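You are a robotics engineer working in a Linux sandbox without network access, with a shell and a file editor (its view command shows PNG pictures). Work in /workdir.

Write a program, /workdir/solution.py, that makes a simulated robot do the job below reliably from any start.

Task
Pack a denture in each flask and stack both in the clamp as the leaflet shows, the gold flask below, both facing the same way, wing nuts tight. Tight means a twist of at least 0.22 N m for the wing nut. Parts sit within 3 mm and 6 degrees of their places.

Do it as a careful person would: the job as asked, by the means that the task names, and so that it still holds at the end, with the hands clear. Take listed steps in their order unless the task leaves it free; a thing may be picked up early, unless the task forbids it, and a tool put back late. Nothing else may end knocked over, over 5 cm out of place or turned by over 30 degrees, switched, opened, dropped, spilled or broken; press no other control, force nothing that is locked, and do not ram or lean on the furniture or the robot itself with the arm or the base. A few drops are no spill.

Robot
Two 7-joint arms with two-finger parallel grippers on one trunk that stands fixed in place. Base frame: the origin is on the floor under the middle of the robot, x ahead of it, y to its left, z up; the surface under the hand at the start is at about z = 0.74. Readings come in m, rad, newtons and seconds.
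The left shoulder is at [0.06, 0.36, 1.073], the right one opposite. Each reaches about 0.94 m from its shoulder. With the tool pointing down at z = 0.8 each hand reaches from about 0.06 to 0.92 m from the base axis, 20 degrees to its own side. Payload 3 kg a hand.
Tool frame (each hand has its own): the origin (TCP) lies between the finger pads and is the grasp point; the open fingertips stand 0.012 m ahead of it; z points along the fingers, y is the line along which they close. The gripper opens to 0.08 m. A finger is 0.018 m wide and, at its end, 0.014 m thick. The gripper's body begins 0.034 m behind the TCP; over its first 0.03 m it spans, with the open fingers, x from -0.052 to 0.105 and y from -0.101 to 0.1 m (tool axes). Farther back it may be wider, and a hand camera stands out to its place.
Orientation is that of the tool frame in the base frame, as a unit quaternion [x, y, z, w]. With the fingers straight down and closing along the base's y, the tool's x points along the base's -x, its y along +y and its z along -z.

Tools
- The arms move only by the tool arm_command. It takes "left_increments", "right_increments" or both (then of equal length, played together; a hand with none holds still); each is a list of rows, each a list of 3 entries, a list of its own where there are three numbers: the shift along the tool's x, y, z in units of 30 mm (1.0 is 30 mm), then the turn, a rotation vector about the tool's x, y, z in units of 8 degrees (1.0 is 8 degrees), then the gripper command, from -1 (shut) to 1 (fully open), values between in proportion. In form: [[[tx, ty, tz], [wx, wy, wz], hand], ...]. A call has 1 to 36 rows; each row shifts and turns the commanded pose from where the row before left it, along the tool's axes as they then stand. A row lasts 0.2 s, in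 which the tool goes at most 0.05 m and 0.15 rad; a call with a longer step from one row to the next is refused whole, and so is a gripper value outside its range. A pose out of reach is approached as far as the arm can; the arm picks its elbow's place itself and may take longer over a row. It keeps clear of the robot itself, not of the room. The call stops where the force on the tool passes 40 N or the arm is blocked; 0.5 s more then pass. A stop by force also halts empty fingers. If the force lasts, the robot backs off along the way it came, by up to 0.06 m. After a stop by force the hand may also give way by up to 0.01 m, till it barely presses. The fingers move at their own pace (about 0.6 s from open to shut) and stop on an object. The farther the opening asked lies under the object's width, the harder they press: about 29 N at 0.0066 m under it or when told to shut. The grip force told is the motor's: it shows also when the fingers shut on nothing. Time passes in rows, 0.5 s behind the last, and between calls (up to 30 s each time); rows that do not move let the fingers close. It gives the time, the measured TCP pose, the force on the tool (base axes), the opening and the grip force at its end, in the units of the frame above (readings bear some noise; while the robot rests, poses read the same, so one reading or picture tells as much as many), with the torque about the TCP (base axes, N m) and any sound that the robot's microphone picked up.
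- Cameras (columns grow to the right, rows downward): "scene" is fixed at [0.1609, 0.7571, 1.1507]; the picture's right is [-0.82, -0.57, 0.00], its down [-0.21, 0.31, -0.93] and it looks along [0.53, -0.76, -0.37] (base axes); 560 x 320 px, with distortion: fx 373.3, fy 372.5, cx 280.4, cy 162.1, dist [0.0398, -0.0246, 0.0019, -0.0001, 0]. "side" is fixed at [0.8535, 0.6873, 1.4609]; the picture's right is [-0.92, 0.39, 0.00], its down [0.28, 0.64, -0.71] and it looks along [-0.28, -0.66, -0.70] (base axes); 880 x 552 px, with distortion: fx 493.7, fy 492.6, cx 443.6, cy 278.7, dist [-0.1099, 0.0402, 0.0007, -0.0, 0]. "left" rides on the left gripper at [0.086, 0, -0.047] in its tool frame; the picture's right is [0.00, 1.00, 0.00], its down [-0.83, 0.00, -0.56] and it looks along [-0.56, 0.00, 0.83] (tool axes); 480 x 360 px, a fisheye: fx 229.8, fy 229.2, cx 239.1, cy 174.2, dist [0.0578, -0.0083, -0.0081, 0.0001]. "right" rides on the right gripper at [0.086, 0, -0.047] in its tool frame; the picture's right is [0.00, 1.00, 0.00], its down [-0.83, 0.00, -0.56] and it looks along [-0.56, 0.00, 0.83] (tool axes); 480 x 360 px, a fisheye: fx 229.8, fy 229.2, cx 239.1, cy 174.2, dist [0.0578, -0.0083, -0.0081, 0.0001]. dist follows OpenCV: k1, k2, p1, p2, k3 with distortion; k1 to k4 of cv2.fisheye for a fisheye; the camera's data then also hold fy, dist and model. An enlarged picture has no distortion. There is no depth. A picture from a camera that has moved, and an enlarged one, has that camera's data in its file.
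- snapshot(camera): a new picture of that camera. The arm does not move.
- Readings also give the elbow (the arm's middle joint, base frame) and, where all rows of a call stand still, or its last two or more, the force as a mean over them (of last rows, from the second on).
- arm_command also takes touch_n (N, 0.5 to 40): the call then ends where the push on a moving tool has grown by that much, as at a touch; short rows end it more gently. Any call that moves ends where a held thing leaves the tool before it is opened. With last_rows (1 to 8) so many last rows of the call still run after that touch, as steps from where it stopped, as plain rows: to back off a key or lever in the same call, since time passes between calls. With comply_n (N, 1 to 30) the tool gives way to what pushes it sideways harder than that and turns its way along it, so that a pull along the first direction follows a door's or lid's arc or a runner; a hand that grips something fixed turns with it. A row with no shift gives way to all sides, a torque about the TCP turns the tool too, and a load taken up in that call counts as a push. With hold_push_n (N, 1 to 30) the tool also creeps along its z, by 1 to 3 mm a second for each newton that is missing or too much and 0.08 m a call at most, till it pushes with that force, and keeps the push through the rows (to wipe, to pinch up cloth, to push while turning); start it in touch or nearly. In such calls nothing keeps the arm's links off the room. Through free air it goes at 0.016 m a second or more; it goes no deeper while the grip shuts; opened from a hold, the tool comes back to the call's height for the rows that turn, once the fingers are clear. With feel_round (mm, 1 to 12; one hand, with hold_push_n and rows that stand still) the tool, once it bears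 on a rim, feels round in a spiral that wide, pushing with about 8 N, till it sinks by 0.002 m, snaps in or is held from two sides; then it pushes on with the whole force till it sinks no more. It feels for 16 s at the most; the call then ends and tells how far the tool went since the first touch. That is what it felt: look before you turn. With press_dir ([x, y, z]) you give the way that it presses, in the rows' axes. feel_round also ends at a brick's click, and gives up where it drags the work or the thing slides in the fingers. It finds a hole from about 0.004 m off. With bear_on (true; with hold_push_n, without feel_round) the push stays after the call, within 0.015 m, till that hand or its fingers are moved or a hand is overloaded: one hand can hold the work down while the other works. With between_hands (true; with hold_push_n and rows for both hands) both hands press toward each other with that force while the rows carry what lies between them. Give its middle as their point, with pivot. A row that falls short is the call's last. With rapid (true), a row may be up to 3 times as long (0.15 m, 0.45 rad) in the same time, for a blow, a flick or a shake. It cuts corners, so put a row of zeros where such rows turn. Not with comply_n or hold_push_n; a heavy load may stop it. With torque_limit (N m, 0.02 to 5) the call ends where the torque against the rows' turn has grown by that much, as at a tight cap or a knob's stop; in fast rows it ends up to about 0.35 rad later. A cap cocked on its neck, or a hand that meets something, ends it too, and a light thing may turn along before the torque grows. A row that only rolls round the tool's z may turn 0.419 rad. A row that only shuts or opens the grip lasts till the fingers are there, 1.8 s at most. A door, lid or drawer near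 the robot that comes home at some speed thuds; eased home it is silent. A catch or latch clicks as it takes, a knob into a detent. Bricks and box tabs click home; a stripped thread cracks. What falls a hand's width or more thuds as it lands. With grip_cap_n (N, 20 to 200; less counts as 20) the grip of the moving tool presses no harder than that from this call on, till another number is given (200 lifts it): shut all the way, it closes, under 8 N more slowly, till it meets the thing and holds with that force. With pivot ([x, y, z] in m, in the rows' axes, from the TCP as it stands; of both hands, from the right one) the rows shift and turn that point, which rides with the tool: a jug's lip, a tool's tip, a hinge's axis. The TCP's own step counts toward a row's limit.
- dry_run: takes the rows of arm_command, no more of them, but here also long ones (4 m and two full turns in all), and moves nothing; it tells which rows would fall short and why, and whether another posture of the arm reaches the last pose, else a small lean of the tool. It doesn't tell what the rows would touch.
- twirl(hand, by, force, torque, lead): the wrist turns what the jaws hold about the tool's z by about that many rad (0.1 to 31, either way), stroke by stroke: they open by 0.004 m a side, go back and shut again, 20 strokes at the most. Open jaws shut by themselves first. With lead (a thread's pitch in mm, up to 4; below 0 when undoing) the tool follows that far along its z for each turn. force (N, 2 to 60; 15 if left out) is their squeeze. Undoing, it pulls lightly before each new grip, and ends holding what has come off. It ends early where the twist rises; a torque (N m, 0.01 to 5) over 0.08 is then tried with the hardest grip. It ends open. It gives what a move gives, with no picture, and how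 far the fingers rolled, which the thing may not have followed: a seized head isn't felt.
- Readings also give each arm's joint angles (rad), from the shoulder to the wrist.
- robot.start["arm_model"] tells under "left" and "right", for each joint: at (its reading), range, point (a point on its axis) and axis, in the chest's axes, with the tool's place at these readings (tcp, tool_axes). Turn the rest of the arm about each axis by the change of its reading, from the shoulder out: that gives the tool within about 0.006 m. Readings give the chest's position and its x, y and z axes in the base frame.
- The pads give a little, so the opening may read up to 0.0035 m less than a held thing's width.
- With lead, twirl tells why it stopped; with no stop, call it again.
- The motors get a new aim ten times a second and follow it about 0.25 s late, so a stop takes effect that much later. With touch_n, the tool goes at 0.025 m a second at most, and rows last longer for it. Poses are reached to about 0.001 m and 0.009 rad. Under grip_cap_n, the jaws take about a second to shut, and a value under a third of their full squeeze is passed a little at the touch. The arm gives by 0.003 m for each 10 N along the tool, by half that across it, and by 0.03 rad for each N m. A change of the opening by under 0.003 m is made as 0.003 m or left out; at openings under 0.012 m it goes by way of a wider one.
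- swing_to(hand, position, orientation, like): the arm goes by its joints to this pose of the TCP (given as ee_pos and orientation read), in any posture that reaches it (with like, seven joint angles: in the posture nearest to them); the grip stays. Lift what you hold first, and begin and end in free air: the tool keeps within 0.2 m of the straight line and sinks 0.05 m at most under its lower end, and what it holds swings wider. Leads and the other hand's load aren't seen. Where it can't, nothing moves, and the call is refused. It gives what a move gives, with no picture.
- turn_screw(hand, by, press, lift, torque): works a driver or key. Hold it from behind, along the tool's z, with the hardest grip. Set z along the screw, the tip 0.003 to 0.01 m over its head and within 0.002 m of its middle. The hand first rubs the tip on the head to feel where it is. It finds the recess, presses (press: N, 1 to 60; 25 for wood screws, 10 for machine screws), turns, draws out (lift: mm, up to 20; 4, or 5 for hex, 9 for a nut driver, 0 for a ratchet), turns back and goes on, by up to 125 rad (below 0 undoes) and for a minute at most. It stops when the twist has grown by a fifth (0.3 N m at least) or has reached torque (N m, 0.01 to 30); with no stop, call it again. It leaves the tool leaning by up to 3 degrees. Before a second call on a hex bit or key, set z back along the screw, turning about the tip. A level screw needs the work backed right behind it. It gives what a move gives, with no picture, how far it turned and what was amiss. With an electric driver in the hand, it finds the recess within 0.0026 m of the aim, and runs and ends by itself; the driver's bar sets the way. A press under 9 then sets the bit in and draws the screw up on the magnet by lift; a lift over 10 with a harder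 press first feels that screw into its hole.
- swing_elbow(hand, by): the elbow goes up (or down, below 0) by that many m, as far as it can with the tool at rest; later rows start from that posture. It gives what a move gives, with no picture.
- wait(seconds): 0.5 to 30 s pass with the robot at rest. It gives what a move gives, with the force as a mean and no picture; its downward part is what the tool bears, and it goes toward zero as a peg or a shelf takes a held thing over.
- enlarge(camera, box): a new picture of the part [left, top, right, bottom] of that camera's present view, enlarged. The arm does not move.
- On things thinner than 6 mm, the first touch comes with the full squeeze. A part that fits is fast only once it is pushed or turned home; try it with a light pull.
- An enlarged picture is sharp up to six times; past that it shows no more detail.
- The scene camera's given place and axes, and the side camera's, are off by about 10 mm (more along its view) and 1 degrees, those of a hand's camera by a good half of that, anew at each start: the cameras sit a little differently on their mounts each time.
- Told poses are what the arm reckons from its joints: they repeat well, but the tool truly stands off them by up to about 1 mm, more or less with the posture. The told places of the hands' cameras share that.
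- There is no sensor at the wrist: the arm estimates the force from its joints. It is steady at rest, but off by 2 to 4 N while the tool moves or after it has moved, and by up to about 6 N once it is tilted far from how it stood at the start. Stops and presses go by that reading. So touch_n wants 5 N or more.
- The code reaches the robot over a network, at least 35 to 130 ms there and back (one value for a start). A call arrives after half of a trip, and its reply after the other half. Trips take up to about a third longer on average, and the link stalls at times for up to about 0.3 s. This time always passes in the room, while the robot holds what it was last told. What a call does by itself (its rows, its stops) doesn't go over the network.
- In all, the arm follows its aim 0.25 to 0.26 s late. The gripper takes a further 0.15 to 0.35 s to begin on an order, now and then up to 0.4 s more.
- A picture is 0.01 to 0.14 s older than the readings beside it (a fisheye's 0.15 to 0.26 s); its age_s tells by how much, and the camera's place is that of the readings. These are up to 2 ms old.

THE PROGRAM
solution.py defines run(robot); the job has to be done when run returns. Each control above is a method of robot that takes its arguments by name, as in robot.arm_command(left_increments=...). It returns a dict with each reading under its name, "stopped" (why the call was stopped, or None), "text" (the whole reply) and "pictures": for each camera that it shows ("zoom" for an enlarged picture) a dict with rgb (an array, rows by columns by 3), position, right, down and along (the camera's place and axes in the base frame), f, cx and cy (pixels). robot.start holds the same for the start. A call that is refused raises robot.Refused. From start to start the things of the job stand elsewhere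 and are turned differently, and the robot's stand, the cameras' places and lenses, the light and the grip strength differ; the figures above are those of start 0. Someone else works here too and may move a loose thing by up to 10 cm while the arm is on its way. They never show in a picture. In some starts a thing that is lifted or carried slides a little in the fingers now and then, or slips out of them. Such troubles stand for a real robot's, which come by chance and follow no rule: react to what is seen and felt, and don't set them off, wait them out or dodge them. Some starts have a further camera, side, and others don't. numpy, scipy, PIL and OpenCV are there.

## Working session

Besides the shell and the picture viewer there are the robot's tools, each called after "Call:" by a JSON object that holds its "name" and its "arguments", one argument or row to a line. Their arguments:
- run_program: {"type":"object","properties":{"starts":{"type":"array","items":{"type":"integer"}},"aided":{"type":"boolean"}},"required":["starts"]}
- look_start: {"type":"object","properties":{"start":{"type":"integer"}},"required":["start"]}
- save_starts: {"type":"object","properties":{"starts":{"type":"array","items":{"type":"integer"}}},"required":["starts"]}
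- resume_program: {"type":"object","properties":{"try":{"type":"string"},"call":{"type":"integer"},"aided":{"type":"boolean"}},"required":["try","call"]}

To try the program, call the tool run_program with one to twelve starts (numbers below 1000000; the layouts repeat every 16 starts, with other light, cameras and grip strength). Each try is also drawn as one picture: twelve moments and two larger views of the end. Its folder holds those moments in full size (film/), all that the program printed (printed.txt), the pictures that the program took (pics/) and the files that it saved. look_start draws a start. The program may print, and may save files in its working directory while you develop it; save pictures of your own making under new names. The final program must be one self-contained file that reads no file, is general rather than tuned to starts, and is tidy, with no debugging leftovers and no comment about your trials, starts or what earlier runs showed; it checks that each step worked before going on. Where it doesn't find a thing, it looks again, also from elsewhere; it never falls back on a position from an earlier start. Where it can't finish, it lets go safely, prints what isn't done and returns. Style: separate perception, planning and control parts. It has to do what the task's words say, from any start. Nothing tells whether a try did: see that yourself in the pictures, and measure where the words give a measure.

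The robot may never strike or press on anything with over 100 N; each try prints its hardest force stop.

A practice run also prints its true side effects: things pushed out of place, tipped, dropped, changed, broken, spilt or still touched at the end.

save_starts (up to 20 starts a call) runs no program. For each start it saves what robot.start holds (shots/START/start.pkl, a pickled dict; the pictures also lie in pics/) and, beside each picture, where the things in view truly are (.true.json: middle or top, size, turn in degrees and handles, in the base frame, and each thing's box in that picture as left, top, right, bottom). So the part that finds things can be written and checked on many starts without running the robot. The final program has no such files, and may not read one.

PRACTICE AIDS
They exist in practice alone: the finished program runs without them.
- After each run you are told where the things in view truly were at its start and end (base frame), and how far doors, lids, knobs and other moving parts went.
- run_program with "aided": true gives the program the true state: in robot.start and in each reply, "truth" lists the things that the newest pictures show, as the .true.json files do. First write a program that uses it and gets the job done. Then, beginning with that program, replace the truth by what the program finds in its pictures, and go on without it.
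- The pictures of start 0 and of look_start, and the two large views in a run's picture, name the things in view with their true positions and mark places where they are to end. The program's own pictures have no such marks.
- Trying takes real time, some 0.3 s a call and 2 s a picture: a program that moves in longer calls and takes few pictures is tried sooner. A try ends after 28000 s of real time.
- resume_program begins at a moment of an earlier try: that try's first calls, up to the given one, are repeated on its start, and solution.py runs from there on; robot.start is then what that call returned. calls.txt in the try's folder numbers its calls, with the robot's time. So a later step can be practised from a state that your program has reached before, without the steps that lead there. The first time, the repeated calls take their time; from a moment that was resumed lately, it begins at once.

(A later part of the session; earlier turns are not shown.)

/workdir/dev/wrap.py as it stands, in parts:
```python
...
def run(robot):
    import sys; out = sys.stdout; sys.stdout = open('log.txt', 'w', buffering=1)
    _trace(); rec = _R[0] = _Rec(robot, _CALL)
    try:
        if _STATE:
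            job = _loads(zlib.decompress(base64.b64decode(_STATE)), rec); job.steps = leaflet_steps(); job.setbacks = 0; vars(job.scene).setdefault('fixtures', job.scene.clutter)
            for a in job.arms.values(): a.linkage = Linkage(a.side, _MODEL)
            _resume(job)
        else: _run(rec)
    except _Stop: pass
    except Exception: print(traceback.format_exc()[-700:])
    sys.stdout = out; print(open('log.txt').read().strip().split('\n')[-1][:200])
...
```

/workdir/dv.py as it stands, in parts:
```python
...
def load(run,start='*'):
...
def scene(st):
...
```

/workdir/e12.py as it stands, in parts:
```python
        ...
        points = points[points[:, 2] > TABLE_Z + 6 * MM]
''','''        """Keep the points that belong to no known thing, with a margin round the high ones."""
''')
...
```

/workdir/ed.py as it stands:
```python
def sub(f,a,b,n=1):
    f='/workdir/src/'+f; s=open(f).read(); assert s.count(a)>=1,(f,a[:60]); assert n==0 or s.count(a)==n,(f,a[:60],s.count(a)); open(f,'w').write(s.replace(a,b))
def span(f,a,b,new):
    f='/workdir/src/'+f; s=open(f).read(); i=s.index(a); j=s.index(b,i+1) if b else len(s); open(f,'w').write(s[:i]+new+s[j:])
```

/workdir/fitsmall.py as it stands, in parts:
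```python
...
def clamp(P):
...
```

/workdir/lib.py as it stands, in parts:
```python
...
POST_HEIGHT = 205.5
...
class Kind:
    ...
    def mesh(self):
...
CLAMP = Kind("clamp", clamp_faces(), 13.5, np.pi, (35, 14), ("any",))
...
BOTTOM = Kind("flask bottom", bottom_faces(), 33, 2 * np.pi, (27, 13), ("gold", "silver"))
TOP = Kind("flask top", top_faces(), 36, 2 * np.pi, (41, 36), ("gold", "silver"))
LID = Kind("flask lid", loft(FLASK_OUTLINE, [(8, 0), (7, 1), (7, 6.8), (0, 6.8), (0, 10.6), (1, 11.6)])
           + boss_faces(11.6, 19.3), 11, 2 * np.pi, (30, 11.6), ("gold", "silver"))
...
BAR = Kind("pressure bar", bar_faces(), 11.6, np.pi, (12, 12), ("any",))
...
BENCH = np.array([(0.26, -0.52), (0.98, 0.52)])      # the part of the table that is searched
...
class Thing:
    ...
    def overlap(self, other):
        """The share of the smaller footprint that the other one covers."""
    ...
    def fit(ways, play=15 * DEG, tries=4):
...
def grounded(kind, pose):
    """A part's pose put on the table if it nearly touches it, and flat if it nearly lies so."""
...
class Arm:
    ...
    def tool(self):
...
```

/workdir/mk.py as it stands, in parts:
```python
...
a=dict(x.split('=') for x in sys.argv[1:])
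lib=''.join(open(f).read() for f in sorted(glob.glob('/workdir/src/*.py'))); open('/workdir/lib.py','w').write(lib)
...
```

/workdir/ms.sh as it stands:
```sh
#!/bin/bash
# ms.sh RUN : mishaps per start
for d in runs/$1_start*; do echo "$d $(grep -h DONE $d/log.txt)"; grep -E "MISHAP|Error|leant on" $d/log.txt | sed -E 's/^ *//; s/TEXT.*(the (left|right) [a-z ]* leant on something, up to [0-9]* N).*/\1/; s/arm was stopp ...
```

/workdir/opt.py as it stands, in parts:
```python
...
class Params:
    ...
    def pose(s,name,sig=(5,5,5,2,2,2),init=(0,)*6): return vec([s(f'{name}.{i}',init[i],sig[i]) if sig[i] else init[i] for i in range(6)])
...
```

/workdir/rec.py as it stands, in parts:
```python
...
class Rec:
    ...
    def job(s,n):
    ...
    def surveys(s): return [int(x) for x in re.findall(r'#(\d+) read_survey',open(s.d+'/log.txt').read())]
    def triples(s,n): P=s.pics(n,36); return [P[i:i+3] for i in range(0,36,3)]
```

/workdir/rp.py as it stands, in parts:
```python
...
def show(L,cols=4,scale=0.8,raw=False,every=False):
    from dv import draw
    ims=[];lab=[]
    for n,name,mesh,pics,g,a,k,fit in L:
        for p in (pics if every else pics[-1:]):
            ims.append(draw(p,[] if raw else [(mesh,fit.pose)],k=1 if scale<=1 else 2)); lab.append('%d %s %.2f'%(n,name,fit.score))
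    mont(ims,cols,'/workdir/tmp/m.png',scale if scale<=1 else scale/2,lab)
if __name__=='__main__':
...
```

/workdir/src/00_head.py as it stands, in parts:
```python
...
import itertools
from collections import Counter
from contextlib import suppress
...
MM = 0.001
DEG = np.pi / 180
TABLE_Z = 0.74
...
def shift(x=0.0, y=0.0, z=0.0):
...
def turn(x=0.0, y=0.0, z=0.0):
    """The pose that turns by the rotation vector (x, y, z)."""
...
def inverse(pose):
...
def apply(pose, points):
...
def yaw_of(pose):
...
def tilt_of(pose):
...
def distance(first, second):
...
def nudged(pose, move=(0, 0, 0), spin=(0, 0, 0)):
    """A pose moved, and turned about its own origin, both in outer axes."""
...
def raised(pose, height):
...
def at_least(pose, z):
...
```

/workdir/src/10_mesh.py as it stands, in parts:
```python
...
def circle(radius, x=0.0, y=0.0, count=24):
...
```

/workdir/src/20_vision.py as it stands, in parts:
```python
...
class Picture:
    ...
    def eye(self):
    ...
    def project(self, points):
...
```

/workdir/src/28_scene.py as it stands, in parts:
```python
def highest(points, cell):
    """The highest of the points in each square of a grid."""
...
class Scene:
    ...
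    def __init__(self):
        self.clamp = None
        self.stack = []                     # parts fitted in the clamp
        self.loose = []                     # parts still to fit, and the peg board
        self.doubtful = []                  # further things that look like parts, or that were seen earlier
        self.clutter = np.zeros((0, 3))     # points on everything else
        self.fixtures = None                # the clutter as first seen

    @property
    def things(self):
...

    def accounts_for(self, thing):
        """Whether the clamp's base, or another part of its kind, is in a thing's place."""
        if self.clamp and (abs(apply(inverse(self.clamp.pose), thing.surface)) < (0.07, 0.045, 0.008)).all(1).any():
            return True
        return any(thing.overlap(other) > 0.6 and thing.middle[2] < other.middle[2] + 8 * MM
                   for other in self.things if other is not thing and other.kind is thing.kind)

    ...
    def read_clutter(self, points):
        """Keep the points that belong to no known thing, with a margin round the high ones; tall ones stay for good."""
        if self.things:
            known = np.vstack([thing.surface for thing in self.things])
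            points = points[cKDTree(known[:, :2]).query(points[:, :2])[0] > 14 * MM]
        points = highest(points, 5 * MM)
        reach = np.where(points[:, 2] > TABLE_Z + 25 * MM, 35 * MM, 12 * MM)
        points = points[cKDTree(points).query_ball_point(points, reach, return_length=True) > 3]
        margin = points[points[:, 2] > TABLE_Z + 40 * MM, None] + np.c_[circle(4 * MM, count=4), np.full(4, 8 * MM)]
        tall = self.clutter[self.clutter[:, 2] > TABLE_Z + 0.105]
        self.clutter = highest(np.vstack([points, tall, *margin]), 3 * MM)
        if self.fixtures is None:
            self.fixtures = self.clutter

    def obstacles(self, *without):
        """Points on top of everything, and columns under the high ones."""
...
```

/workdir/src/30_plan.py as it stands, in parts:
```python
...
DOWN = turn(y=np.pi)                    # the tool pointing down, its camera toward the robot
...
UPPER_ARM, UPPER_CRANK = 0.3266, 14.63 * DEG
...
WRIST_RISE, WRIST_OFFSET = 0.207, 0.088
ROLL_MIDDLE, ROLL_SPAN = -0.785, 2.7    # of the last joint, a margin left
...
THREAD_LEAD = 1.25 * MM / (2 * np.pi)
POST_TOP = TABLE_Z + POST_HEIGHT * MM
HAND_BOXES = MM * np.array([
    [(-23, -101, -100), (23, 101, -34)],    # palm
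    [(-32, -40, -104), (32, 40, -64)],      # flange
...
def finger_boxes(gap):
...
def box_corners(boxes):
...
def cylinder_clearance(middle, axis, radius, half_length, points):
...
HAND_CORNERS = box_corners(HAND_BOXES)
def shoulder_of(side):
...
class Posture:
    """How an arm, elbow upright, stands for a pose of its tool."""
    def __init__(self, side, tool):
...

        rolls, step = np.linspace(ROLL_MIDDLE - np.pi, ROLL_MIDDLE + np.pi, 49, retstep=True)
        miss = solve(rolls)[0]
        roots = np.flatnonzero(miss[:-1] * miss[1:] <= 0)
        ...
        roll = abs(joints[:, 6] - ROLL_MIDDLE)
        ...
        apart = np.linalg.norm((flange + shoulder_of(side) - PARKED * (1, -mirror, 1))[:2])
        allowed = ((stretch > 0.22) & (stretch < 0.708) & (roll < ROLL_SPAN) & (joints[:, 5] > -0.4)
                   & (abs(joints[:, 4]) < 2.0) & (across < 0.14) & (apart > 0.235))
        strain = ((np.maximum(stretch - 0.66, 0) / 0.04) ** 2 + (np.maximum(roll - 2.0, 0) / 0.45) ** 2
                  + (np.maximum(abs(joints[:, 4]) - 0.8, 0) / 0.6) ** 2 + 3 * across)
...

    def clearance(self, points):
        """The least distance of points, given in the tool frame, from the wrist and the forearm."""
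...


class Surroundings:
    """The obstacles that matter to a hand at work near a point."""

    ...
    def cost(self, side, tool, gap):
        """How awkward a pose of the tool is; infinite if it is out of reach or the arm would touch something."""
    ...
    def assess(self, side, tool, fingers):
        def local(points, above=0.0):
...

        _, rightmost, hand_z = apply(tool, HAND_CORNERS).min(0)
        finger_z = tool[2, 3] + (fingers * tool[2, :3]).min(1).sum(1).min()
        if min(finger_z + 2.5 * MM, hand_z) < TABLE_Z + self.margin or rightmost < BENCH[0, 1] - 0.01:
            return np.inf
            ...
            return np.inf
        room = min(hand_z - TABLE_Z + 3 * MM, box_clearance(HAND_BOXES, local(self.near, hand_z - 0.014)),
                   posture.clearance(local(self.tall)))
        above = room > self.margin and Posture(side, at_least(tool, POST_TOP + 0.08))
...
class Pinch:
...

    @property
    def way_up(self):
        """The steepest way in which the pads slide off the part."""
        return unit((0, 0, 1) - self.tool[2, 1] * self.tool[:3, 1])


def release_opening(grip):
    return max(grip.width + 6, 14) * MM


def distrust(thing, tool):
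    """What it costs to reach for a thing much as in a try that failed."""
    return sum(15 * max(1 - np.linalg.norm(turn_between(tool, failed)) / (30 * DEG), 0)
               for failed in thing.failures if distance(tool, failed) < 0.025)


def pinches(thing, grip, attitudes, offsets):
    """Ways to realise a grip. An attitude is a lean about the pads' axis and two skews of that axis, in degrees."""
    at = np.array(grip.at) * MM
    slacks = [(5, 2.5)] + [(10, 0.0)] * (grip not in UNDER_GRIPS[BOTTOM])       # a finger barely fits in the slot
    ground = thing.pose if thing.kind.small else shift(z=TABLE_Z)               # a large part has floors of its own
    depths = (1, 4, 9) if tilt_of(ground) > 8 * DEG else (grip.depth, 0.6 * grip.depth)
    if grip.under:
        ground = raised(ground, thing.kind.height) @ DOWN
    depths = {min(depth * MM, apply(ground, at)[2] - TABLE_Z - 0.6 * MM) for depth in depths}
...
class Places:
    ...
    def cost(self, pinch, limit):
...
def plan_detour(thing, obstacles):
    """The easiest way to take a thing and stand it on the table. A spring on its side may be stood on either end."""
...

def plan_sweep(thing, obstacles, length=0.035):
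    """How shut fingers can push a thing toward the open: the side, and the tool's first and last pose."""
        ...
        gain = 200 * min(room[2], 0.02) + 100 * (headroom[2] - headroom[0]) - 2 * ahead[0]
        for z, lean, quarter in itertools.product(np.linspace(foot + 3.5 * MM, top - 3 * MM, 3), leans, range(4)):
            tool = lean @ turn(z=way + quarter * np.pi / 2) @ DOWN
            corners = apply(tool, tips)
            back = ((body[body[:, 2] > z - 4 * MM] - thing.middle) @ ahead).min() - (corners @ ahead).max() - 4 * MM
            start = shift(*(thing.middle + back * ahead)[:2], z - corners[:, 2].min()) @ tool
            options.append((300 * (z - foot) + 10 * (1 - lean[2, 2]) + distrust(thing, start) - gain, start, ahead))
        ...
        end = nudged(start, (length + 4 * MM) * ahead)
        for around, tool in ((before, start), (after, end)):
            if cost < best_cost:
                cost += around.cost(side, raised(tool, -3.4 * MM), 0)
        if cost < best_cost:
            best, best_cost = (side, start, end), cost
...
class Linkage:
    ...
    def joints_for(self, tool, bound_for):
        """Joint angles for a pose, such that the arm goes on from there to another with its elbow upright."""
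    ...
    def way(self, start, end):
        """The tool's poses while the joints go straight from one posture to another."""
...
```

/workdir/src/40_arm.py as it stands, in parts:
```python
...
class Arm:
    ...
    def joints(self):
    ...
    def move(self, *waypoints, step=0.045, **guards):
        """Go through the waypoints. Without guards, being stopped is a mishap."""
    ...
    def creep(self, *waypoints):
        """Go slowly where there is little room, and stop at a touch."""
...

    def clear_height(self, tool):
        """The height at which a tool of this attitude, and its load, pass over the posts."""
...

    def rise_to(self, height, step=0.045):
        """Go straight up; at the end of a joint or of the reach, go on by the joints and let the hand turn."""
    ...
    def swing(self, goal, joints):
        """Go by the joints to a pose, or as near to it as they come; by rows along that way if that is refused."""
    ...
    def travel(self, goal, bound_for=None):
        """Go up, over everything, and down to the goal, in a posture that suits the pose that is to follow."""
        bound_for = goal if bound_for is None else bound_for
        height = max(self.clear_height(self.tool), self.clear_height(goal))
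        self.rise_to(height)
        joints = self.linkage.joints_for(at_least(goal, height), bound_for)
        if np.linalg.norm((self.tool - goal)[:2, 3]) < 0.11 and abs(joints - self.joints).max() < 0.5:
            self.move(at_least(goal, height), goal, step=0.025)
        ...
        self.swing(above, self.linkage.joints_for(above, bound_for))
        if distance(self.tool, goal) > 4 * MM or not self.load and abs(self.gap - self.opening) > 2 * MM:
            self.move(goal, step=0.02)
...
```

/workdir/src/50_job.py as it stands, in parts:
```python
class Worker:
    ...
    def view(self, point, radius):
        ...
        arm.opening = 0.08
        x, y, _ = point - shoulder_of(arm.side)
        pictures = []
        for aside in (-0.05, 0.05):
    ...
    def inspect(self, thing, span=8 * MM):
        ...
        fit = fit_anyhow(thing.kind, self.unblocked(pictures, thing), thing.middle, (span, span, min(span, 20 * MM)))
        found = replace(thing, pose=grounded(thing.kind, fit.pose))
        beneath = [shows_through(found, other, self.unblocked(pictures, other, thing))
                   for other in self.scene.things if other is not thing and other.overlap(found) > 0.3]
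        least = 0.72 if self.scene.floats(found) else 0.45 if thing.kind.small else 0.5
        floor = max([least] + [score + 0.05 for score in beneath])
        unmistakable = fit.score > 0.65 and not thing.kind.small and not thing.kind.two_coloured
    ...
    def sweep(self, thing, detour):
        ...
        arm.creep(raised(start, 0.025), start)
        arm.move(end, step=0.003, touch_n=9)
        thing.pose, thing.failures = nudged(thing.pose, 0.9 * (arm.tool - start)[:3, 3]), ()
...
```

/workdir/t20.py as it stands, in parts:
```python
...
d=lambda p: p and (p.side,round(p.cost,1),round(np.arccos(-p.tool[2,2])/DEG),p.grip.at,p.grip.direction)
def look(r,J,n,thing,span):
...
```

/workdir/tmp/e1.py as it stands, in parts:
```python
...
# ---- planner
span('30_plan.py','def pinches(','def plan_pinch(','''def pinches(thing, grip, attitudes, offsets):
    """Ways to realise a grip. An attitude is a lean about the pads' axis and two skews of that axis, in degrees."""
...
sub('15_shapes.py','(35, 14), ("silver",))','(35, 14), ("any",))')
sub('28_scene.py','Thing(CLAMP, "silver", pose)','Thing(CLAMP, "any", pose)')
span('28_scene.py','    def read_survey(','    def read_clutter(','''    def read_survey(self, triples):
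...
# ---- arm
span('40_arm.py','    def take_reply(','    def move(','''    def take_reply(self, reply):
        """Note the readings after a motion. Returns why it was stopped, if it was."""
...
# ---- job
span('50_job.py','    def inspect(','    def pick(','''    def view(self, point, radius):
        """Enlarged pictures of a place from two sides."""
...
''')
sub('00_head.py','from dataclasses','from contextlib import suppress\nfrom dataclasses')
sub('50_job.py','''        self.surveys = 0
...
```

```bash
cd /workdir && ./ms.sh 037 2>/dev/null | sed -n 1,200p | grep -A14 -E "start84|start88|start109"; ls shots | head -40; ls shots/0
```

```text
runs/037_start109 
   no way to take the spring: #613
   no way to take the wing nut: #856 #935 #1013 #1091 #1169 #1247 #1325 #1403 #1481 #1559 #1637 #1715
runs/037_start111 DONE t=2502 cpu=592 mishaps 8
   the flask bottom isn't where it was: #102
   the knock-out disc isn't seated: #249
   something is in the way of the knock-out disc: #262
   something is in the way of the left hand: #270
   the flask lid slipped out of the fingers: #752 #773
   no spring in sight: #985
   no way to take the washer: #1098
runs/037_start80 DONE t=2275 cpu=483 mishaps 5
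   the plaster mould won't go home: #197
   the plaster mould slipped out of the fingers: #202
   the denture isn't where it was: #325
--
runs/037_start84 
   the plaster mould slipped out of the fingers: #176
   the flask lid slipped out of the fingers: #514
   no way to take the flask lid: #524
   something is in the way of the flask lid: #534
   the right arm was stopped: stopped (right hand): the force on the tool passed its limit at 1: #618
   the right arm was stopped: stopped (right hand): the force on the tool passed its limit at 1: #693
   the right arm was stopped: stopped (right hand): the force on the tool passed its limit at 1: #768
   the right arm was stopped: stopped (right hand): the force on the tool passed its limit at 1: #843
   the right arm was stopped: stopped (right hand): the force on the tool passed its limit at 1: #918
   the right arm was stopped: stopped (right hand): the force on the tool passed its limit at 3: #993
   the right arm was stopped: stopped (right hand): the force on the tool passed its limit at 1: #1068
   the right arm was stopped: stopped (right hand): the force on the tool passed its limit at 1: #1143
   the right arm was stopped: stopped (right hand): the force on the tool passed its limit at 1: #1218
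runs/037_start86 DONE t=1800 cpu=312 mishaps 2
--
runs/037_start88 
   the wing nut isn't where it was put: #157
   the pressure bar slipped out of the fingers: #596
   no way to take the pressure bar: #604 #687 #765 #843 #921 #999 #1077 #1155 #1233 #1311 #1389
runs/037_start89 DONE t=2158 cpu=478 mishaps 5
   no way to take the washer: #634 #674
   no washer in sight: #775
   no way to take the washer: #857 #935
runs/037_start90 DONE t=2014 cpu=344 mishaps 5
   the flask bottom slipped out of the fingers: #106
   the flask top isn't where it was: #265
   the knock-out disc slipped out of the fingers: #470
   the flask lid slipped out of the fingers: #657
   the spring slipped out of the fingers: #752
runs/037_start91 DONE t=1718 cpu=200 mishaps 1
0
1
10
11
12
13
14
15
2
3
4
5
6
7
8
9
pics
start.pkl
```

View /workdir/start0/pics/000_side.png

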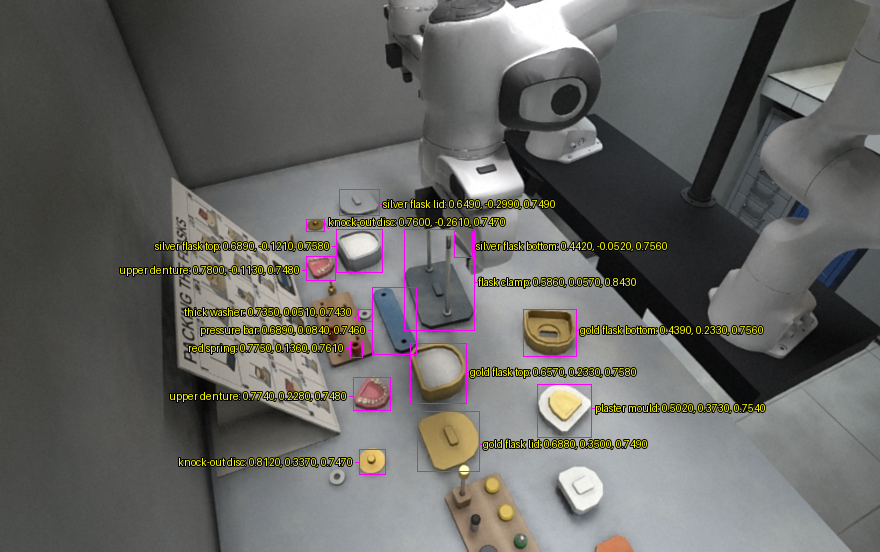

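```bash
cd /workdir && export OMP_NUM_THREADS=1 && cat > t21.py <<'E'
from rec import *
rows=[]
for st in (111,109,84,80,81,83,86,87,88,89,90,91):
    r=Rec(37,st); n=r.surveys()[0]; T=r.triples(n)
    # right arm outer stops
    X,Y=np.meshgrid(np.arange(.3,.8,.002),np.arange(-.44,-.62,-.002))
    img=np.zeros((*X.shape,3),np.uint8)
    for tri in T[9:]:
        p=tri[1]; uv=p.project(np.c_[X.ravel(),Y.ravel(),np.full(X.size,.74)]).reshape(*X.shape,2).astype(np.float32)
        w=cv2.remap(p.rgb,uv[...,0],uv[...,1],cv2.INTER_LINEAR); img=np.where(w.sum(2,keepdims=True)>0,w,img)
    for y in (-.5,-.55,-.6): img[int(round((-.44-y)/.002)),:12]=(255,0,0)
    cv2.putText(img,str(st),(20,15),0,.5,(255,255,0)); rows.append(img)
im=np.vstack([np.hstack(rows[i:i+4]) for i in range(0,12,4)]); cv2.imwrite('tmp/m.png',cv2.resize(im,None,fx=1.3,fy=1.3)[...,::-1])
E
python t21.py
```

```text
(no output)
```

View /workdir/tmp/m.png

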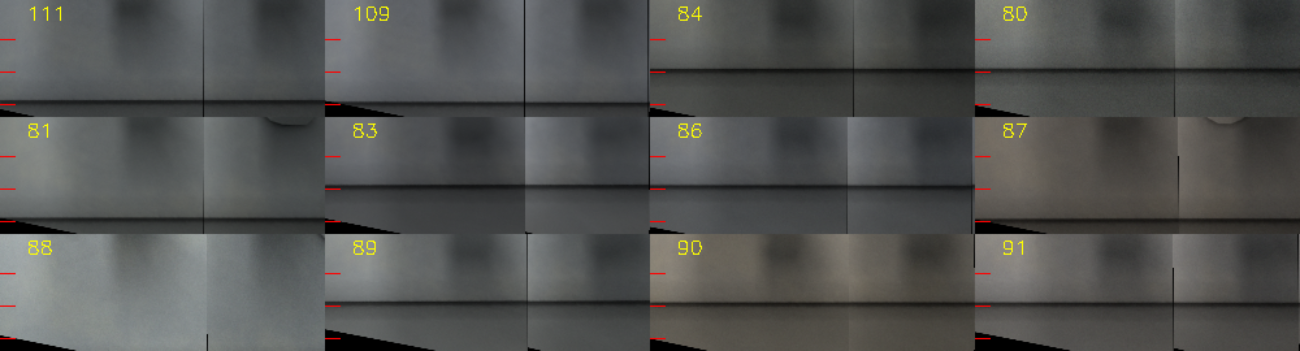

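```bash
cd /workdir && export OMP_NUM_THREADS=1 && cp -r src tmp/src_037 && cat > e17.py <<'E'
from ed import *
P='30_plan.py'
sub(P,'''POST_TOP = TABLE_Z + POST_HEIGHT * MM
''','''POST_TOP = TABLE_Z + POST_HEIGHT * MM
WALL_Y = -0.545                         # a wall may stand as near as this at the bench's right end
''')
span(P,'''    def clearance(self, points):''','''class Surroundings''','''    @property
    def solids(self):
        """Cylinders round the wrist and the forearm, in the tool frame: middle, axis, radius and half length."""
        axis = np.array([0, 0, 1.0])
        flange = -WRIST_RISE * axis
        wrist = flange - WRIST_OFFSET * self.link
        return [(flange, axis, 0.045, 0.11), ((flange + wrist) / 2, axis, 0.048, 0.05),
                (wrist + 0.035 * self.hinge, self.hinge, 0.049, 0.092),
                (wrist - 0.1 * self.forearm + 0.085 * self.hinge, self.forearm, 0.046, 0.1),
                (wrist - 0.2 * self.forearm, self.forearm, 0.06, 0.1)]

    def clearance(self, points):
        """The least distance of points, given in the tool frame, from the wrist and the forearm."""
        return min(cylinder_clearance(*solid, points) for solid in self.solids) if points.size else 1.0

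    def wall_room(self, tool, points=HAND_CORNERS):
        """How far from the wall the wrist, the forearm and the points of the tool frame stay."""
        away = tool[1, :3]
        ends = [middle @ away - half * abs(axis @ away) - radius * np.linalg.norm(np.cross(axis, away))
                for middle, axis, radius, half in self.solids]
        return tool[1, 3] + min(*ends, (points @ away).min()) - WALL_Y


''')
E
python e17.py && python mk.py >/dev/null && cat > t22.py <<'E'
from rec import *
np.set_printoptions(precision=3,suppress=True)
r=Rec(37,84)
for x,y in ((.42,-.38),(.58,-.38),(.72,-.38),(.38,-.38),(.43,-.47),(.7,-.45),(.43,-.42)):
    print(x,y,[ (a,round(Posture('right',T).wall_room(T),3),round(Posture('right',T).wall_room(T,np.zeros((1,3))),3)) for a in (0,45,90,-45,-90) for T in [shift(x,y,1.0)@turn(z=a*DEG)@DOWN]])
# all recorded right-arm poses
for st in (111,109,80,81,83,86,87,88,89,90,91):
    r=Rec(37,st); a=r.arms['right']; out=[]
    for n,rep in r.last.items():
        a.reply=rep; T=a.tool; out.append((round(Posture('right',T).wall_room(T),3),n,rep['right_elbow'][1]))
    print(st,sorted(out)[:3],'elbow',min(o[2] for o in out))
E
python t22.py
```

```text
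0.42 -0.38 [(0, np.float64(0.064), np.float64(0.11)), (45, np.float64(0.077), np.float64(0.11)), (90, np.float64(0.059), np.float64(0.11)), (-45, np.float64(0.077), np.float64(0.11)), (-90, np.float64(0.11), np.float64(0.11))]
0.58 -0.38 [(0, np.float64(0.064), np.float64(0.11)), (45, np.float64(0.077), np.float64(0.11)), (90, np.float64(0.059), np.float64(0.11)), (-45, np.float64(0.077), np.float64(0.11)), (-90, np.float64(0.11), np.float64(0.11))]
0.72 -0.38 [(0, np.float64(0.064), np.float64(0.109)), (45, np.float64(0.077), np.float64(0.109)), (90, np.float64(0.059), np.float64(0.109)), (-45, np.float64(0.077), np.float64(0.109)), (-90, np.float64(0.109), np.float64(0.109))]
0.38 -0.38 [(0, np.float64(0.064), np.float64(0.111)), (45, np.float64(0.077), np.float64(0.111)), (90, np.float64(0.059), np.float64(0.111)), (-45, np.float64(0.077), np.float64(0.111)), (-90, np.float64(0.111), np.float64(0.111))]
0.43 -0.47 [(0, np.float64(-0.026), np.float64(0.03)), (45, np.float64(-0.013), np.float64(0.03)), (90, np.float64(-0.031), np.float64(0.03)), (-45, np.float64(-0.013), np.float64(0.03)), (-90, np.float64(0.022), np.float64(0.03))]
0.7 -0.45 [(0, np.float64(-0.006), np.float64(0.044)), (45, np.float64(0.007), np.float64(0.044)), (90, np.float64(-0.011), np.float64(0.044)), (-45, np.float64(0.007), np.float64(0.044)), (-90, np.float64(0.042), np.float64(0.044))]
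0.43 -0.42 [(0, np.float64(0.024), np.float64(0.075)), (45, np.float64(0.037), np.float64(0.075)), (90, np.float64(0.019), np.float64(0.075)), (-45, np.float64(0.037), np.float64(0.075)), (-90, np.float64(0.072), np.float64(0.075))]
111 [(np.float64(0.047), 735, -0.3699), (np.float64(0.047), 736, -0.3699), (np.float64(0.063), 23, -0.351)] elbow -0.3699
109 [(np.float64(0.063), 24, -0.351), (np.float64(0.063), 25, -0.351), (np.float64(0.063), 26, -0.351)] elbow -0.3662
80 [(np.float64(0.063), 23, -0.3509), (np.float64(0.063), 87, -0.3631), (np.float64(0.063), 88, -0.3631)] elbow -0.3671
81 [(np.float64(0.034), 453, -0.375), (np.float64(0.036), 464, -0.3779), (np.float64(0.037), 454, -0.377)] elbow -0.3821
83 [(np.float64(0.062), 81, -0.365), (np.float64(0.062), 82, -0.365), (np.float64(0.063), 23, -0.3509)] elbow -0.3969
86 [(np.float64(0.063), 23, -0.351), (np.float64(0.063), 81, -0.3671), (np.float64(0.063), 82, -0.3671)] elbow -0.3671
87 [(np.float64(-0.011), 603, -0.3859), (np.float64(-0.011), 604, -0.3859), (np.float64(0.054), 607, -0.371)] elbow -0.3859
88 [(np.float64(0.041), 532, -0.3792), (np.float64(0.041), 533, -0.38), (np.float64(0.041), 534, -0.38)] elbow -0.382
89 [(np.float64(0.062), 754, -0.3641), (np.float64(0.062), 755, -0.3641), (np.float64(0.063), 93, -0.363)] elbow -0.366
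90 [(np.float64(0.062), 752, -0.3509), (np.float64(0.063), 869, -0.3531), (np.float64(0.063), 870, -0.3531)] elbow -0.3959
91 [(np.float64(0.063), 23, -0.3512), (np.float64(0.063), 24, -0.3512), (np.float64(0.063), 25, -0.3512)] elbow -0.3649
```

```bash
cd /workdir && export OMP_NUM_THREADS=1 && python ctx.py 037 84:500-620 | cut -c1-170; python pv.py 037 84:520 84:518 s=.6 >/dev/null 2>&1; cat pv.py
```

```text
== 84:500-620
#500 => look_bac 0.80* 0.80 0.81 [611.0 56.5 848.7|89.8]
STEP 11 flask lid call 500 t=718 cpu=115
pick flask lid [668.2 -219.5 740.0|-90.0] right lean 0 cost 7.5 ((0, 0, 15.5), 90) -> [0.0 0.0 24.5|0.0]
#504 => track 0.79* 0.78 [668.9 -219.2 740.1|-89.9]
#506 => track 0.76* 0.76 [669.4 -219.4 740.3|-90.0]
#509 open_to 0.0 gap 14.4 N 20 F[-1.  1.  2.] [669.0 -218.6 764.8|-0.1 -0.2 90.4]
#512 => check_lo 0.84* 0.85 [-0.9 0.2 24.9|-0.2 -0.1 0.2]
#512 => check_lo 0.84* 0.85 [-0.9 0.2 24.9|-0.2 -0.1 0.2]
#514 STOP stopped (right hand): the held thing left the tool; the commanded pose is now the measured one
#514 TEXT ', 0.0002], [-0.0001, 1.0, -0.0003], [-0.0002, 0.0003, 1.0]]\nheard: thud\nstopped (right hand): the held thing left the tool; the commanded
#514 MISHAP the flask lid slipped out of the fingers
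#515 open_to 8.0 gap 8.2 N 0 F[ 0.  2. -0.] [619.2 34.1 1001.3|6.4 -1.4 -75.3]
#520 fit_anyh/fit LID 0.58 [610.4 56.9 874.8|89.7]
#520 fit_anyh/fit LID 0.62 [610.6 57.5 874.2|0.3 1.4 89.1]
#520 fit_anyh/fit LID 0.73 [609.8 57.2 887.9|1.3 -0.8 -88.8]
#524 fit_anyh/fit LID 0.53 [644.0 52.5 745.9|165.5]
#524 fit_anyh/fit LID 0.68 [643.2 55.8 764.4|-39.8 -5.1 -169.1]
#524 fit_anyh/fit LID 0.56 [608.3 42.3 769.7|-24.7 21.8 104.5]
#524 MISHAP no way to take the flask lid
#528 fit_anyh/fit LID 0.58 [610.2 57.8 874.2|90.4]
#528 fit_anyh/fit LID 0.60 [609.9 57.6 874.0|-1.3 1.0 89.8]
#528 fit_anyh/fit LID 0.74 [608.4 57.8 888.8|5.8 -0.4 -89.7]
pick flask lid [607.9 58.3 889.9|5.8 -0.4 -89.7] left lean 6 cost 7.9 ((0, 0, 3.5), 90) -> [0.0 0.0 7.1|-180.0]
#530 => track 0.62* 0.58 [609.1 59.8 890.8|3.9 -1.4 -90.5]
#532 => track 0.53* 0.48 [609.8 59.0 888.0|5.1 -4.1 -87.0]
#534 MISHAP something is in the way of the flask lid
#539 fit_anyh/fit LID 0.32 [597.3 59.1 881.9|179.0]
#539 fit_anyh/fit LID 0.32 [614.5 57.6 880.5|7.2 -13.3 87.4]
#539 fit_anyh/fit LID 0.64 [606.5 59.9 887.7|10.4 -7.6 -93.0]
#543 fit_anyh/fit LID 0.77 [611.4 57.8 764.4|92.1]
#543 fit_anyh/fit LID 0.76 [604.3 60.6 765.1|18.9 0.2 179.2]
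#543 fit_anyh/fit LID 0.81 [611.1 52.6 775.7|5.4 13.8 -180.0]
#617 survey 686,473)0.37 bar(869,-37)0.56 bar(767,67)0.53 bar(806,64)0.46 bar(767,36)0.44 spring(982,266)0.38 nut(665,445)0.38 nut(862,40)0.35 washer(923,211)0.45 washer(
STEP 11 flask lid call 617 t=962 cpu=275
#618 STOP stopped (right hand): the force on the tool passed its limit at 119 N (the readings are from after the stop);
#618 MISHAP the right arm was stopped: stopped (right hand): the force on the tool passed its limit at 119 N (the readings are from after the stop); t
"""pv.py RUN start:call ... : raw pictures"""
import sys,functools,numpy as np
from rp import replies,dec
from mont import mont
a=dict(x.split('=') for x in sys.argv[2:] if '=' in x)
R=functools.lru_cache(1)(lambda st:{n:r for n,_,_,r in replies(f'/workdir/runs/{sys.argv[1]}_start{st}')})
ims=[];lab=[]
for x in sys.argv[2:]:
    if ':' in x:
        st,n=x.split(':'); n=int(n)
        while not R(st)[n]['pictures']: n-=1
        ims.append((255*(dec(R(st)[n])['pictures']['zoom']['rgb'][:,:,::-1]/255.)**.75).astype(np.uint8)); lab.append(f'{st}:{n}')
mont(ims,int(a.get('cols',4)),'/workdir/tmp/m.png',float(a.get('s',.62)),lab)
```

View /workdir/tmp/m.png

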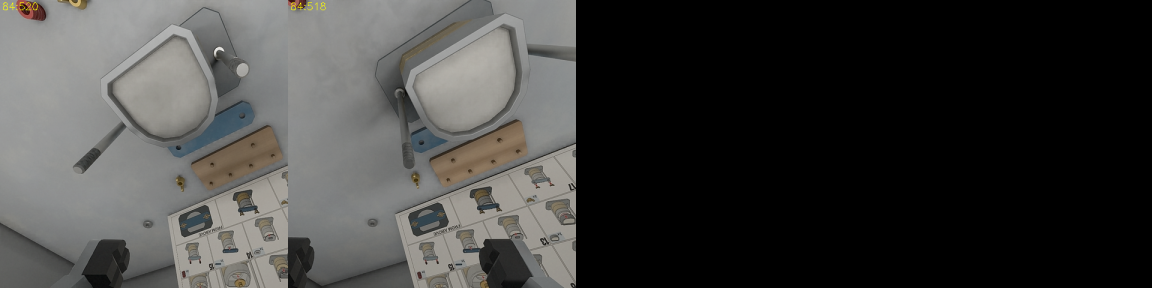

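```bash
cd /workdir && export OMP_NUM_THREADS=1 && cat > e17b.py <<'E'
from ed import *
P='30_plan.py'; A='40_arm.py'; J='50_job.py'
sub(P,'''        allowed = ((stretch > 0.22) & (stretch < 0.708) & (roll < ROLL_SPAN) & (joints[:, 5] > -0.4)
                   & (abs(joints[:, 4]) < 2.0) & (across < 0.14) & (apart > 0.235))
''','''        elbow_y = shoulder_of(side)[1] - mirror * UPPER_ARM * np.sin(joints[:, 1] + UPPER_CRANK) * np.sin(joints[:, 0])
        allowed = ((stretch > 0.22) & (stretch < 0.708) & (roll < ROLL_SPAN) & (joints[:, 5] > -0.4)
                   & (abs(joints[:, 4]) < 2.0) & (across < 0.14) & (apart > 0.235) & (elbow_y > WALL_Y + 0.135))
''')
sub(P,'''        _, rightmost, hand_z = apply(tool, HAND_CORNERS).min(0)
''','''        hand_z = apply(tool, HAND_CORNERS)[:, 2].min()
''')
sub(P,''' < TABLE_Z + self.margin or rightmost < BENCH[0, 1] - 0.01:''',''' < TABLE_Z + self.margin:''')
sub(P,'''                   posture.clearance(local(self.tall)))''','''                   posture.clearance(local(self.tall)), posture.wall_room(tool) - 8 * MM)''')
span(A,'''    def clear_height(self, tool):''','''    def rise_to(''','''    @property
    def outline(self):
        """The corners of the hand and its load, in the tool frame."""
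        return np.vstack([HAND_CORNERS, apply(self.load.pose, self.load.thing.kind.mesh.corners)]) if self.load else HAND_CORNERS

    def clear_height(self, tool):
        """The height at which a tool of this attitude, and its load, pass over the posts."""
        return max(POST_TOP + 0.025 - (self.outline @ tool[2, :3]).min(), POST_TOP + 0.055)

    def wall_shortfall(self, tools):
        """By how much these poses of the tool come too near the wall to be passed at speed."""
        return max(0, *(0.03 - Posture(self.side, tool).wall_room(tool, self.outline) for tool in tools))

''')
span(A,'''        if np.linalg.norm((self.tool - goal)[:2, 3]) < 0.11 and abs(joints''','''        if distance(self.tool, goal) > 4 * MM or not self.load''','''        way = self.linkage.way(self.joints, joints)
        inward = self.wall_shortfall([self.tool, *way, goal])
        if not inward and np.linalg.norm((self.tool - goal)[:2, 3]) < 0.11 and abs(joints - self.joints).max() < 0.5:
            self.move(at_least(goal, height), goal, step=0.025)
            return
        sag = max(0, *(self.clear_height(pose) - pose[2, 3] for pose in way))
        self.rise_to(self.tool[2, 3] + sag)
        above = raised(at_least(goal, height), sag)
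        start, end = (nudged(pose, (0, inward * (pose[1, 3] < WALL_Y + 0.4), 0)) for pose in (self.tool, above))
        if inward:
            self.move(start, step=0.02)
        self.swing(end, self.linkage.joints_for(end, bound_for))
        if inward:
            self.creep(above)
''')
sub(A,'''        """Go up, over everything, and down to the goal, in a posture that suits the pose that is to follow."""''',
'''        """Go up, over everything, and down to the goal, in a posture that suits the pose that is to follow.

        Near the wall the arm swings farther in, and creeps the rest of the way.
        """''')
sub(J,'''        x, y, _ = point - shoulder_of(arm.side)
        pictures = []''','''        x, y, _ = np.maximum(point, (0, WALL_Y + 0.22, 0)) - shoulder_of(arm.side)
        pictures = []''')
E
python e17b.py && python mk.py >/dev/null; sed -n 1,88p src/10_mesh.py | grep -n -A14 "def surface"; cat > t23.py <<'E'
from t20 import *
r=Rec(37,84); st=shows_through
def s2(a,b,p): v=st(a,b,p); print('   through',b.kind.name,round(v,2)); return v
lib.shows_through=s2
for n,z in ((520,.892),(524,.755),(528,.892),(539,.892),(543,.755)):
    J=r.job(500); sc=J.scene; t=next(t for t in sc.loose if t.kind is LID); t.pose=shift(*((.619,.034) if n<526 else (.643,.056) if n<530 else (.609,.059)),z)
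    print(n,look(r,J,n,t,.03),t.pose[:3,3],round(tilt_of(t.pose)/DEG),t.score)
E
python t23.py
```

```text
65:    def surface(self):
66-        """Points that cover the body, about 3 mm apart."""
67-        points = []
68-        for triangle in self.triangles:
69-            count = int(np.ptp(triangle, axis=0).max() / (2.5 * MM)) + 1
70-            shares = np.array([(i, j, count - i - j) for i in range(count + 1) for j in range(count + 1 - i)])
71-            points.append(shares @ triangle / count)
72-        points = np.vstack([self.corners] + points)
73-        return points[np.unique(np.round(points / (3 * MM)), axis=0, return_index=True)[1]]
74-
75-    def edge_points(self, eye, spacing):
76-        """Points on the edges that face the eye: place, direction, and whether on a contour."""
77-        facing = np.einsum("ekj,ej->ek", self.normals, eye - self.ends.mean(1)) > 0
78-        contour = facing[:, 0] != facing[:, 1]
79-        shown = contour | (facing.any(1) & (self.bend > 25 * DEG))
   through clamp 0.12
   through flask bottom 0.0
   through knock-out disc 0.0
   through plaster mould 0.0
   through denture 0.0
   through flask top 0.0
   through flask lid 0.0
   through flask bottom 0.0
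   through knock-out disc 0.0
   through plaster mould 0.0
   through denture 0.0
   through flask top 0.78
520 False [0.619 0.034 0.892] 0 0.8624058960928738
   through clamp 0.0
   through flask bottom 0.0
   through knock-out disc 0.0
   through plaster mould 0.0
   through denture 0.0
   through flask top 0.0
   through flask lid 0.0
   through flask bottom 0.0
   through knock-out disc 0.0
   through plaster mould 0.0
   through denture 0.0
   through flask top 0.0
524 True [0.636 0.054 0.759] 0 0.7209886508654565
   through clamp 0.67
   through flask bottom 0.0
   through knock-out disc 0.0
   through plaster mould 0.0
   through denture 0.0
   through flask top 0.0
   through flask lid 0.16
   through flask bottom 0.16
   through knock-out disc 0.0
   through plaster mould 0.0
   through denture 0.0
   through flask top 0.62
528 False [0.643 0.056 0.892] 0 0.8624058960928738
   through clamp 0.74
   through flask bottom 0.0
   through knock-out disc 0.0
   through plaster mould 0.0
   through denture 0.0
   through flask top 0.0
   through flask lid 0.0
   through flask bottom 0.0
   through knock-out disc 0.0
   through plaster mould 0.0
   through denture 0.0
   through flask top 0.77
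539 False [0.609 0.059 0.892] 0 0.8624058960928738
   through clamp 0.0
   through flask bottom 0.71
   through knock-out disc 0.0
   through plaster mould 0.0
   through denture 0.0
   through flask top 0.0
   through flask lid 0.0
   through flask bottom 0.0
   through knock-out disc 0.0
   through plaster mould 0.0
   through denture 0.0
   through flask top 0.0
543 False [0.609 0.059 0.755] 0 0.8624058960928738
```

```bash
cd /workdir && export OMP_NUM_THREADS=1 && cat > e17c.py <<'E'
from ed import *
P='30_plan.py'; S='28_scene.py'; J='50_job.py'
span(S,'''    def accounts_for(self, thing):''','''        return any(thing.overlap(other) > 0.6 and''','''    def buries(self, thing):
        """Whether a thing would reach into the clamp's base or into the core of the stack."""
        core = max(part.pose[2, 3] for part in [self.clamp] + self.stack if part.kind in (CLAMP, BOTTOM, TOP, LID)) - TABLE_Z
        points = abs(apply(inverse(self.clamp.pose), thing.surface))
        return any((points < box).all(1).any() for box in ((0.07, 0.045, 0.008), (0.025, 0.025, core)))

    def accounts_for(self, thing):
        """Whether the clamp, the stack or another part of its kind is in a thing's place."""
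        if self.clamp and self.buries(thing):
            return True
''')
sub(J,'''        found = replace(thing, pose=grounded(thing.kind, fit.pose))
''','''        found = replace(thing, pose=grounded(thing.kind, fit.pose))
        if self.scene.buries(found):
            return False
''')
sub(J,'[score + 0.05 for score in beneath]','[score + 0.1 for score in beneath]')
sub(S,'''        self.fixtures = None                # the clutter as first seen
''','''        self.fixtures = None                # the clutter as first seen
        self.tall = deque(maxlen=3)         # its tall points in the latest surveys, since one survey may miss them
''')
sub(S,'''with a margin round the high ones; tall ones stay for good."""''','''with a margin round the high ones."""''')
sub(S,'''        tall = self.clutter[self.clutter[:, 2] > TABLE_Z + 0.105]
        self.clutter = highest(np.vstack([points, tall, *margin]), 3 * MM)
''','''        points = np.vstack([points, *margin])
        self.tall.append(points[points[:, 2] > TABLE_Z + 0.105])
        self.clutter = highest(np.vstack([points, *self.tall]), 3 * MM)
''')
sub('00_head.py','from collections import Counter','from collections import Counter, deque')
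span(P,'def plan_sweep(','''        for z, lean, quarter in''','''def plan_sweep(thing, obstacles):
    """How shut fingers can push a thing toward the open: the side, and the tool's first and last pose."""
    body, radius = thing.surface, thing.kind.mesh.radius
    foot, top, length = body[:, 2].min(), body[:, 2].max(), max(radius, 0.035)
    half = 0.07 * (thing.kind is BAR)       # seen from above, a thing is a line of twice this length with a rim round it
    spine = thing.middle + np.outer(np.linspace(-half, half, 15), thing.pose[:3, 0])
    before, after = Surroundings(np.vstack([obstacles, body]), thing.middle), Surroundings(obstacles, thing.middle)
    low, tall = (cKDTree(obstacles[obstacles[:, 2] > z, :2]) for z in (foot + 4 * MM, TABLE_Z + 0.06))
    tips = box_corners(finger_boxes(0)[::3])
    leans = [np.eye(4)] + [turn(*rim * lean * DEG) for lean in (15, 30, 45) for rim in circle(1, count=8)]
    options = []
    for way in yaw_of(thing.pose) + np.arange(0, 360, 15 if half else 30) * DEG:
        ahead, aside = turn(z=way)[:3, :2].T
        track = (spine + np.outer((0, length / 2, length), ahead)[:, None])[..., :2]
        room, headroom = low.query(track)[0].min(1) - (radius - half), tall.query(track)[0].max(1)
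        if room[1:].min() < min(room[0], 0) + MM:
            continue
        gain = 200 * min(room[2], 0.02) + 100 * (headroom[2] - headroom[0]) - 2 * ahead[0]
        lane = body[abs((body - thing.middle) @ aside) < 0.02]
''')
sub(P,'''            back = ((body[body[:, 2] > z - 4 * MM] - thing.middle) @ ahead).min() - (corners @ ahead).max() - 4 * MM
''','''            back = ((lane[lane[:, 2] > z - 4 * MM] - thing.middle) @ ahead).min(initial=0) - (corners @ ahead).max() - 4 * MM
''')
sub(P,'''        for around, tool in ((before, start), (after, end)):
            if cost < best_cost:
                cost += around.cost(side, raised(tool, -3.4 * MM), 0)
''','''        for around, tool, share in ((before, start, 1), (after, end, 0.5), (after, (start + end) / 2, 0.5)):
            if cost < best_cost:
                cost += share * around.cost(side, raised(tool, -3.4 * MM), 0)
''')
sub(J,"arm.move(end, step=0.003, touch_n=9)","arm.move(end, step=0.003, touch_n=9 if thing.kind.small else 14)")
E
python e17c.py && python mk.py >/dev/null
sed -i "s/vars(job.scene).setdefault('fixtures', job.scene.clutter)/vars(job.scene).setdefault('fixtures', job.scene.clutter); vars(job.scene).setdefault('tall', deque([job.scene.clutter[job.scene.clutter[:, 2] > .845]], 3))/" dev/wrap.py
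python t23.py | grep -v through; cat > t24.py <<'E'
from t20 import *
def show(sc,t):
    ob=sc.obstacles(t); t0=time.time(); dt=plan_detour(t,ob); print(t.kind.name,t.middle,round(yaw_of(t.pose)/DEG),'detour',d(dt),round(time.time()-t0,1))
    t0=time.time(); p=plan_sweep(t,ob); print(' sweep',p and (p[0],p[1][:3,3],p[2][:3,3],p[1][:3,2],p[1][:3,1]),round(time.time()-t0,1)); return dt,p
r=Rec(37,88); J=r.job(687); sc=J.scene; t=next(t for t in sc.loose if t.kind is BAR); print(sc.clamp.pose, CLAMP.mesh.corners.max(0), BAR.mesh.radius)
dt,p=show(sc,t)
if p: t.pose=nudged(t.pose,(p[2]-p[1])[:3,3]*.95); show(sc,t)
r=Rec(37,84); J=r.job(692); sc=J.scene; t=next(t for t in sc.loose if t.kind is LID); print(tilt_of(t.pose)/DEG); show(sc,t)
E
python t24.py
```

```text
520 False [0.619 0.034 0.892] 0 0.8624058960928738
524 False [0.619 0.034 0.755] 0 0.8624058960928738
528 False [0.643 0.056 0.892] 0 0.8624058960928738
539 False [0.609 0.059 0.892] 0 0.8624058960928738
543 False [0.609 0.059 0.755] 0 0.8624058960928738
[[ 1.     0.008  0.     0.577]
 [-0.008  1.     0.    -0.002]
 [ 0.     0.     1.     0.74 ]
 [ 0.     0.     0.     1.   ]] [0.082 0.052 0.205] 0.08079367178189142
pressure bar [0.57  0.079 0.746] 0 detour None 2.0
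 sweep None 2.7
1.9090959104164224e-06
flask lid [ 0.431 -0.472  0.75 ] 174 detour None 0.2
 sweep None 1.7
```

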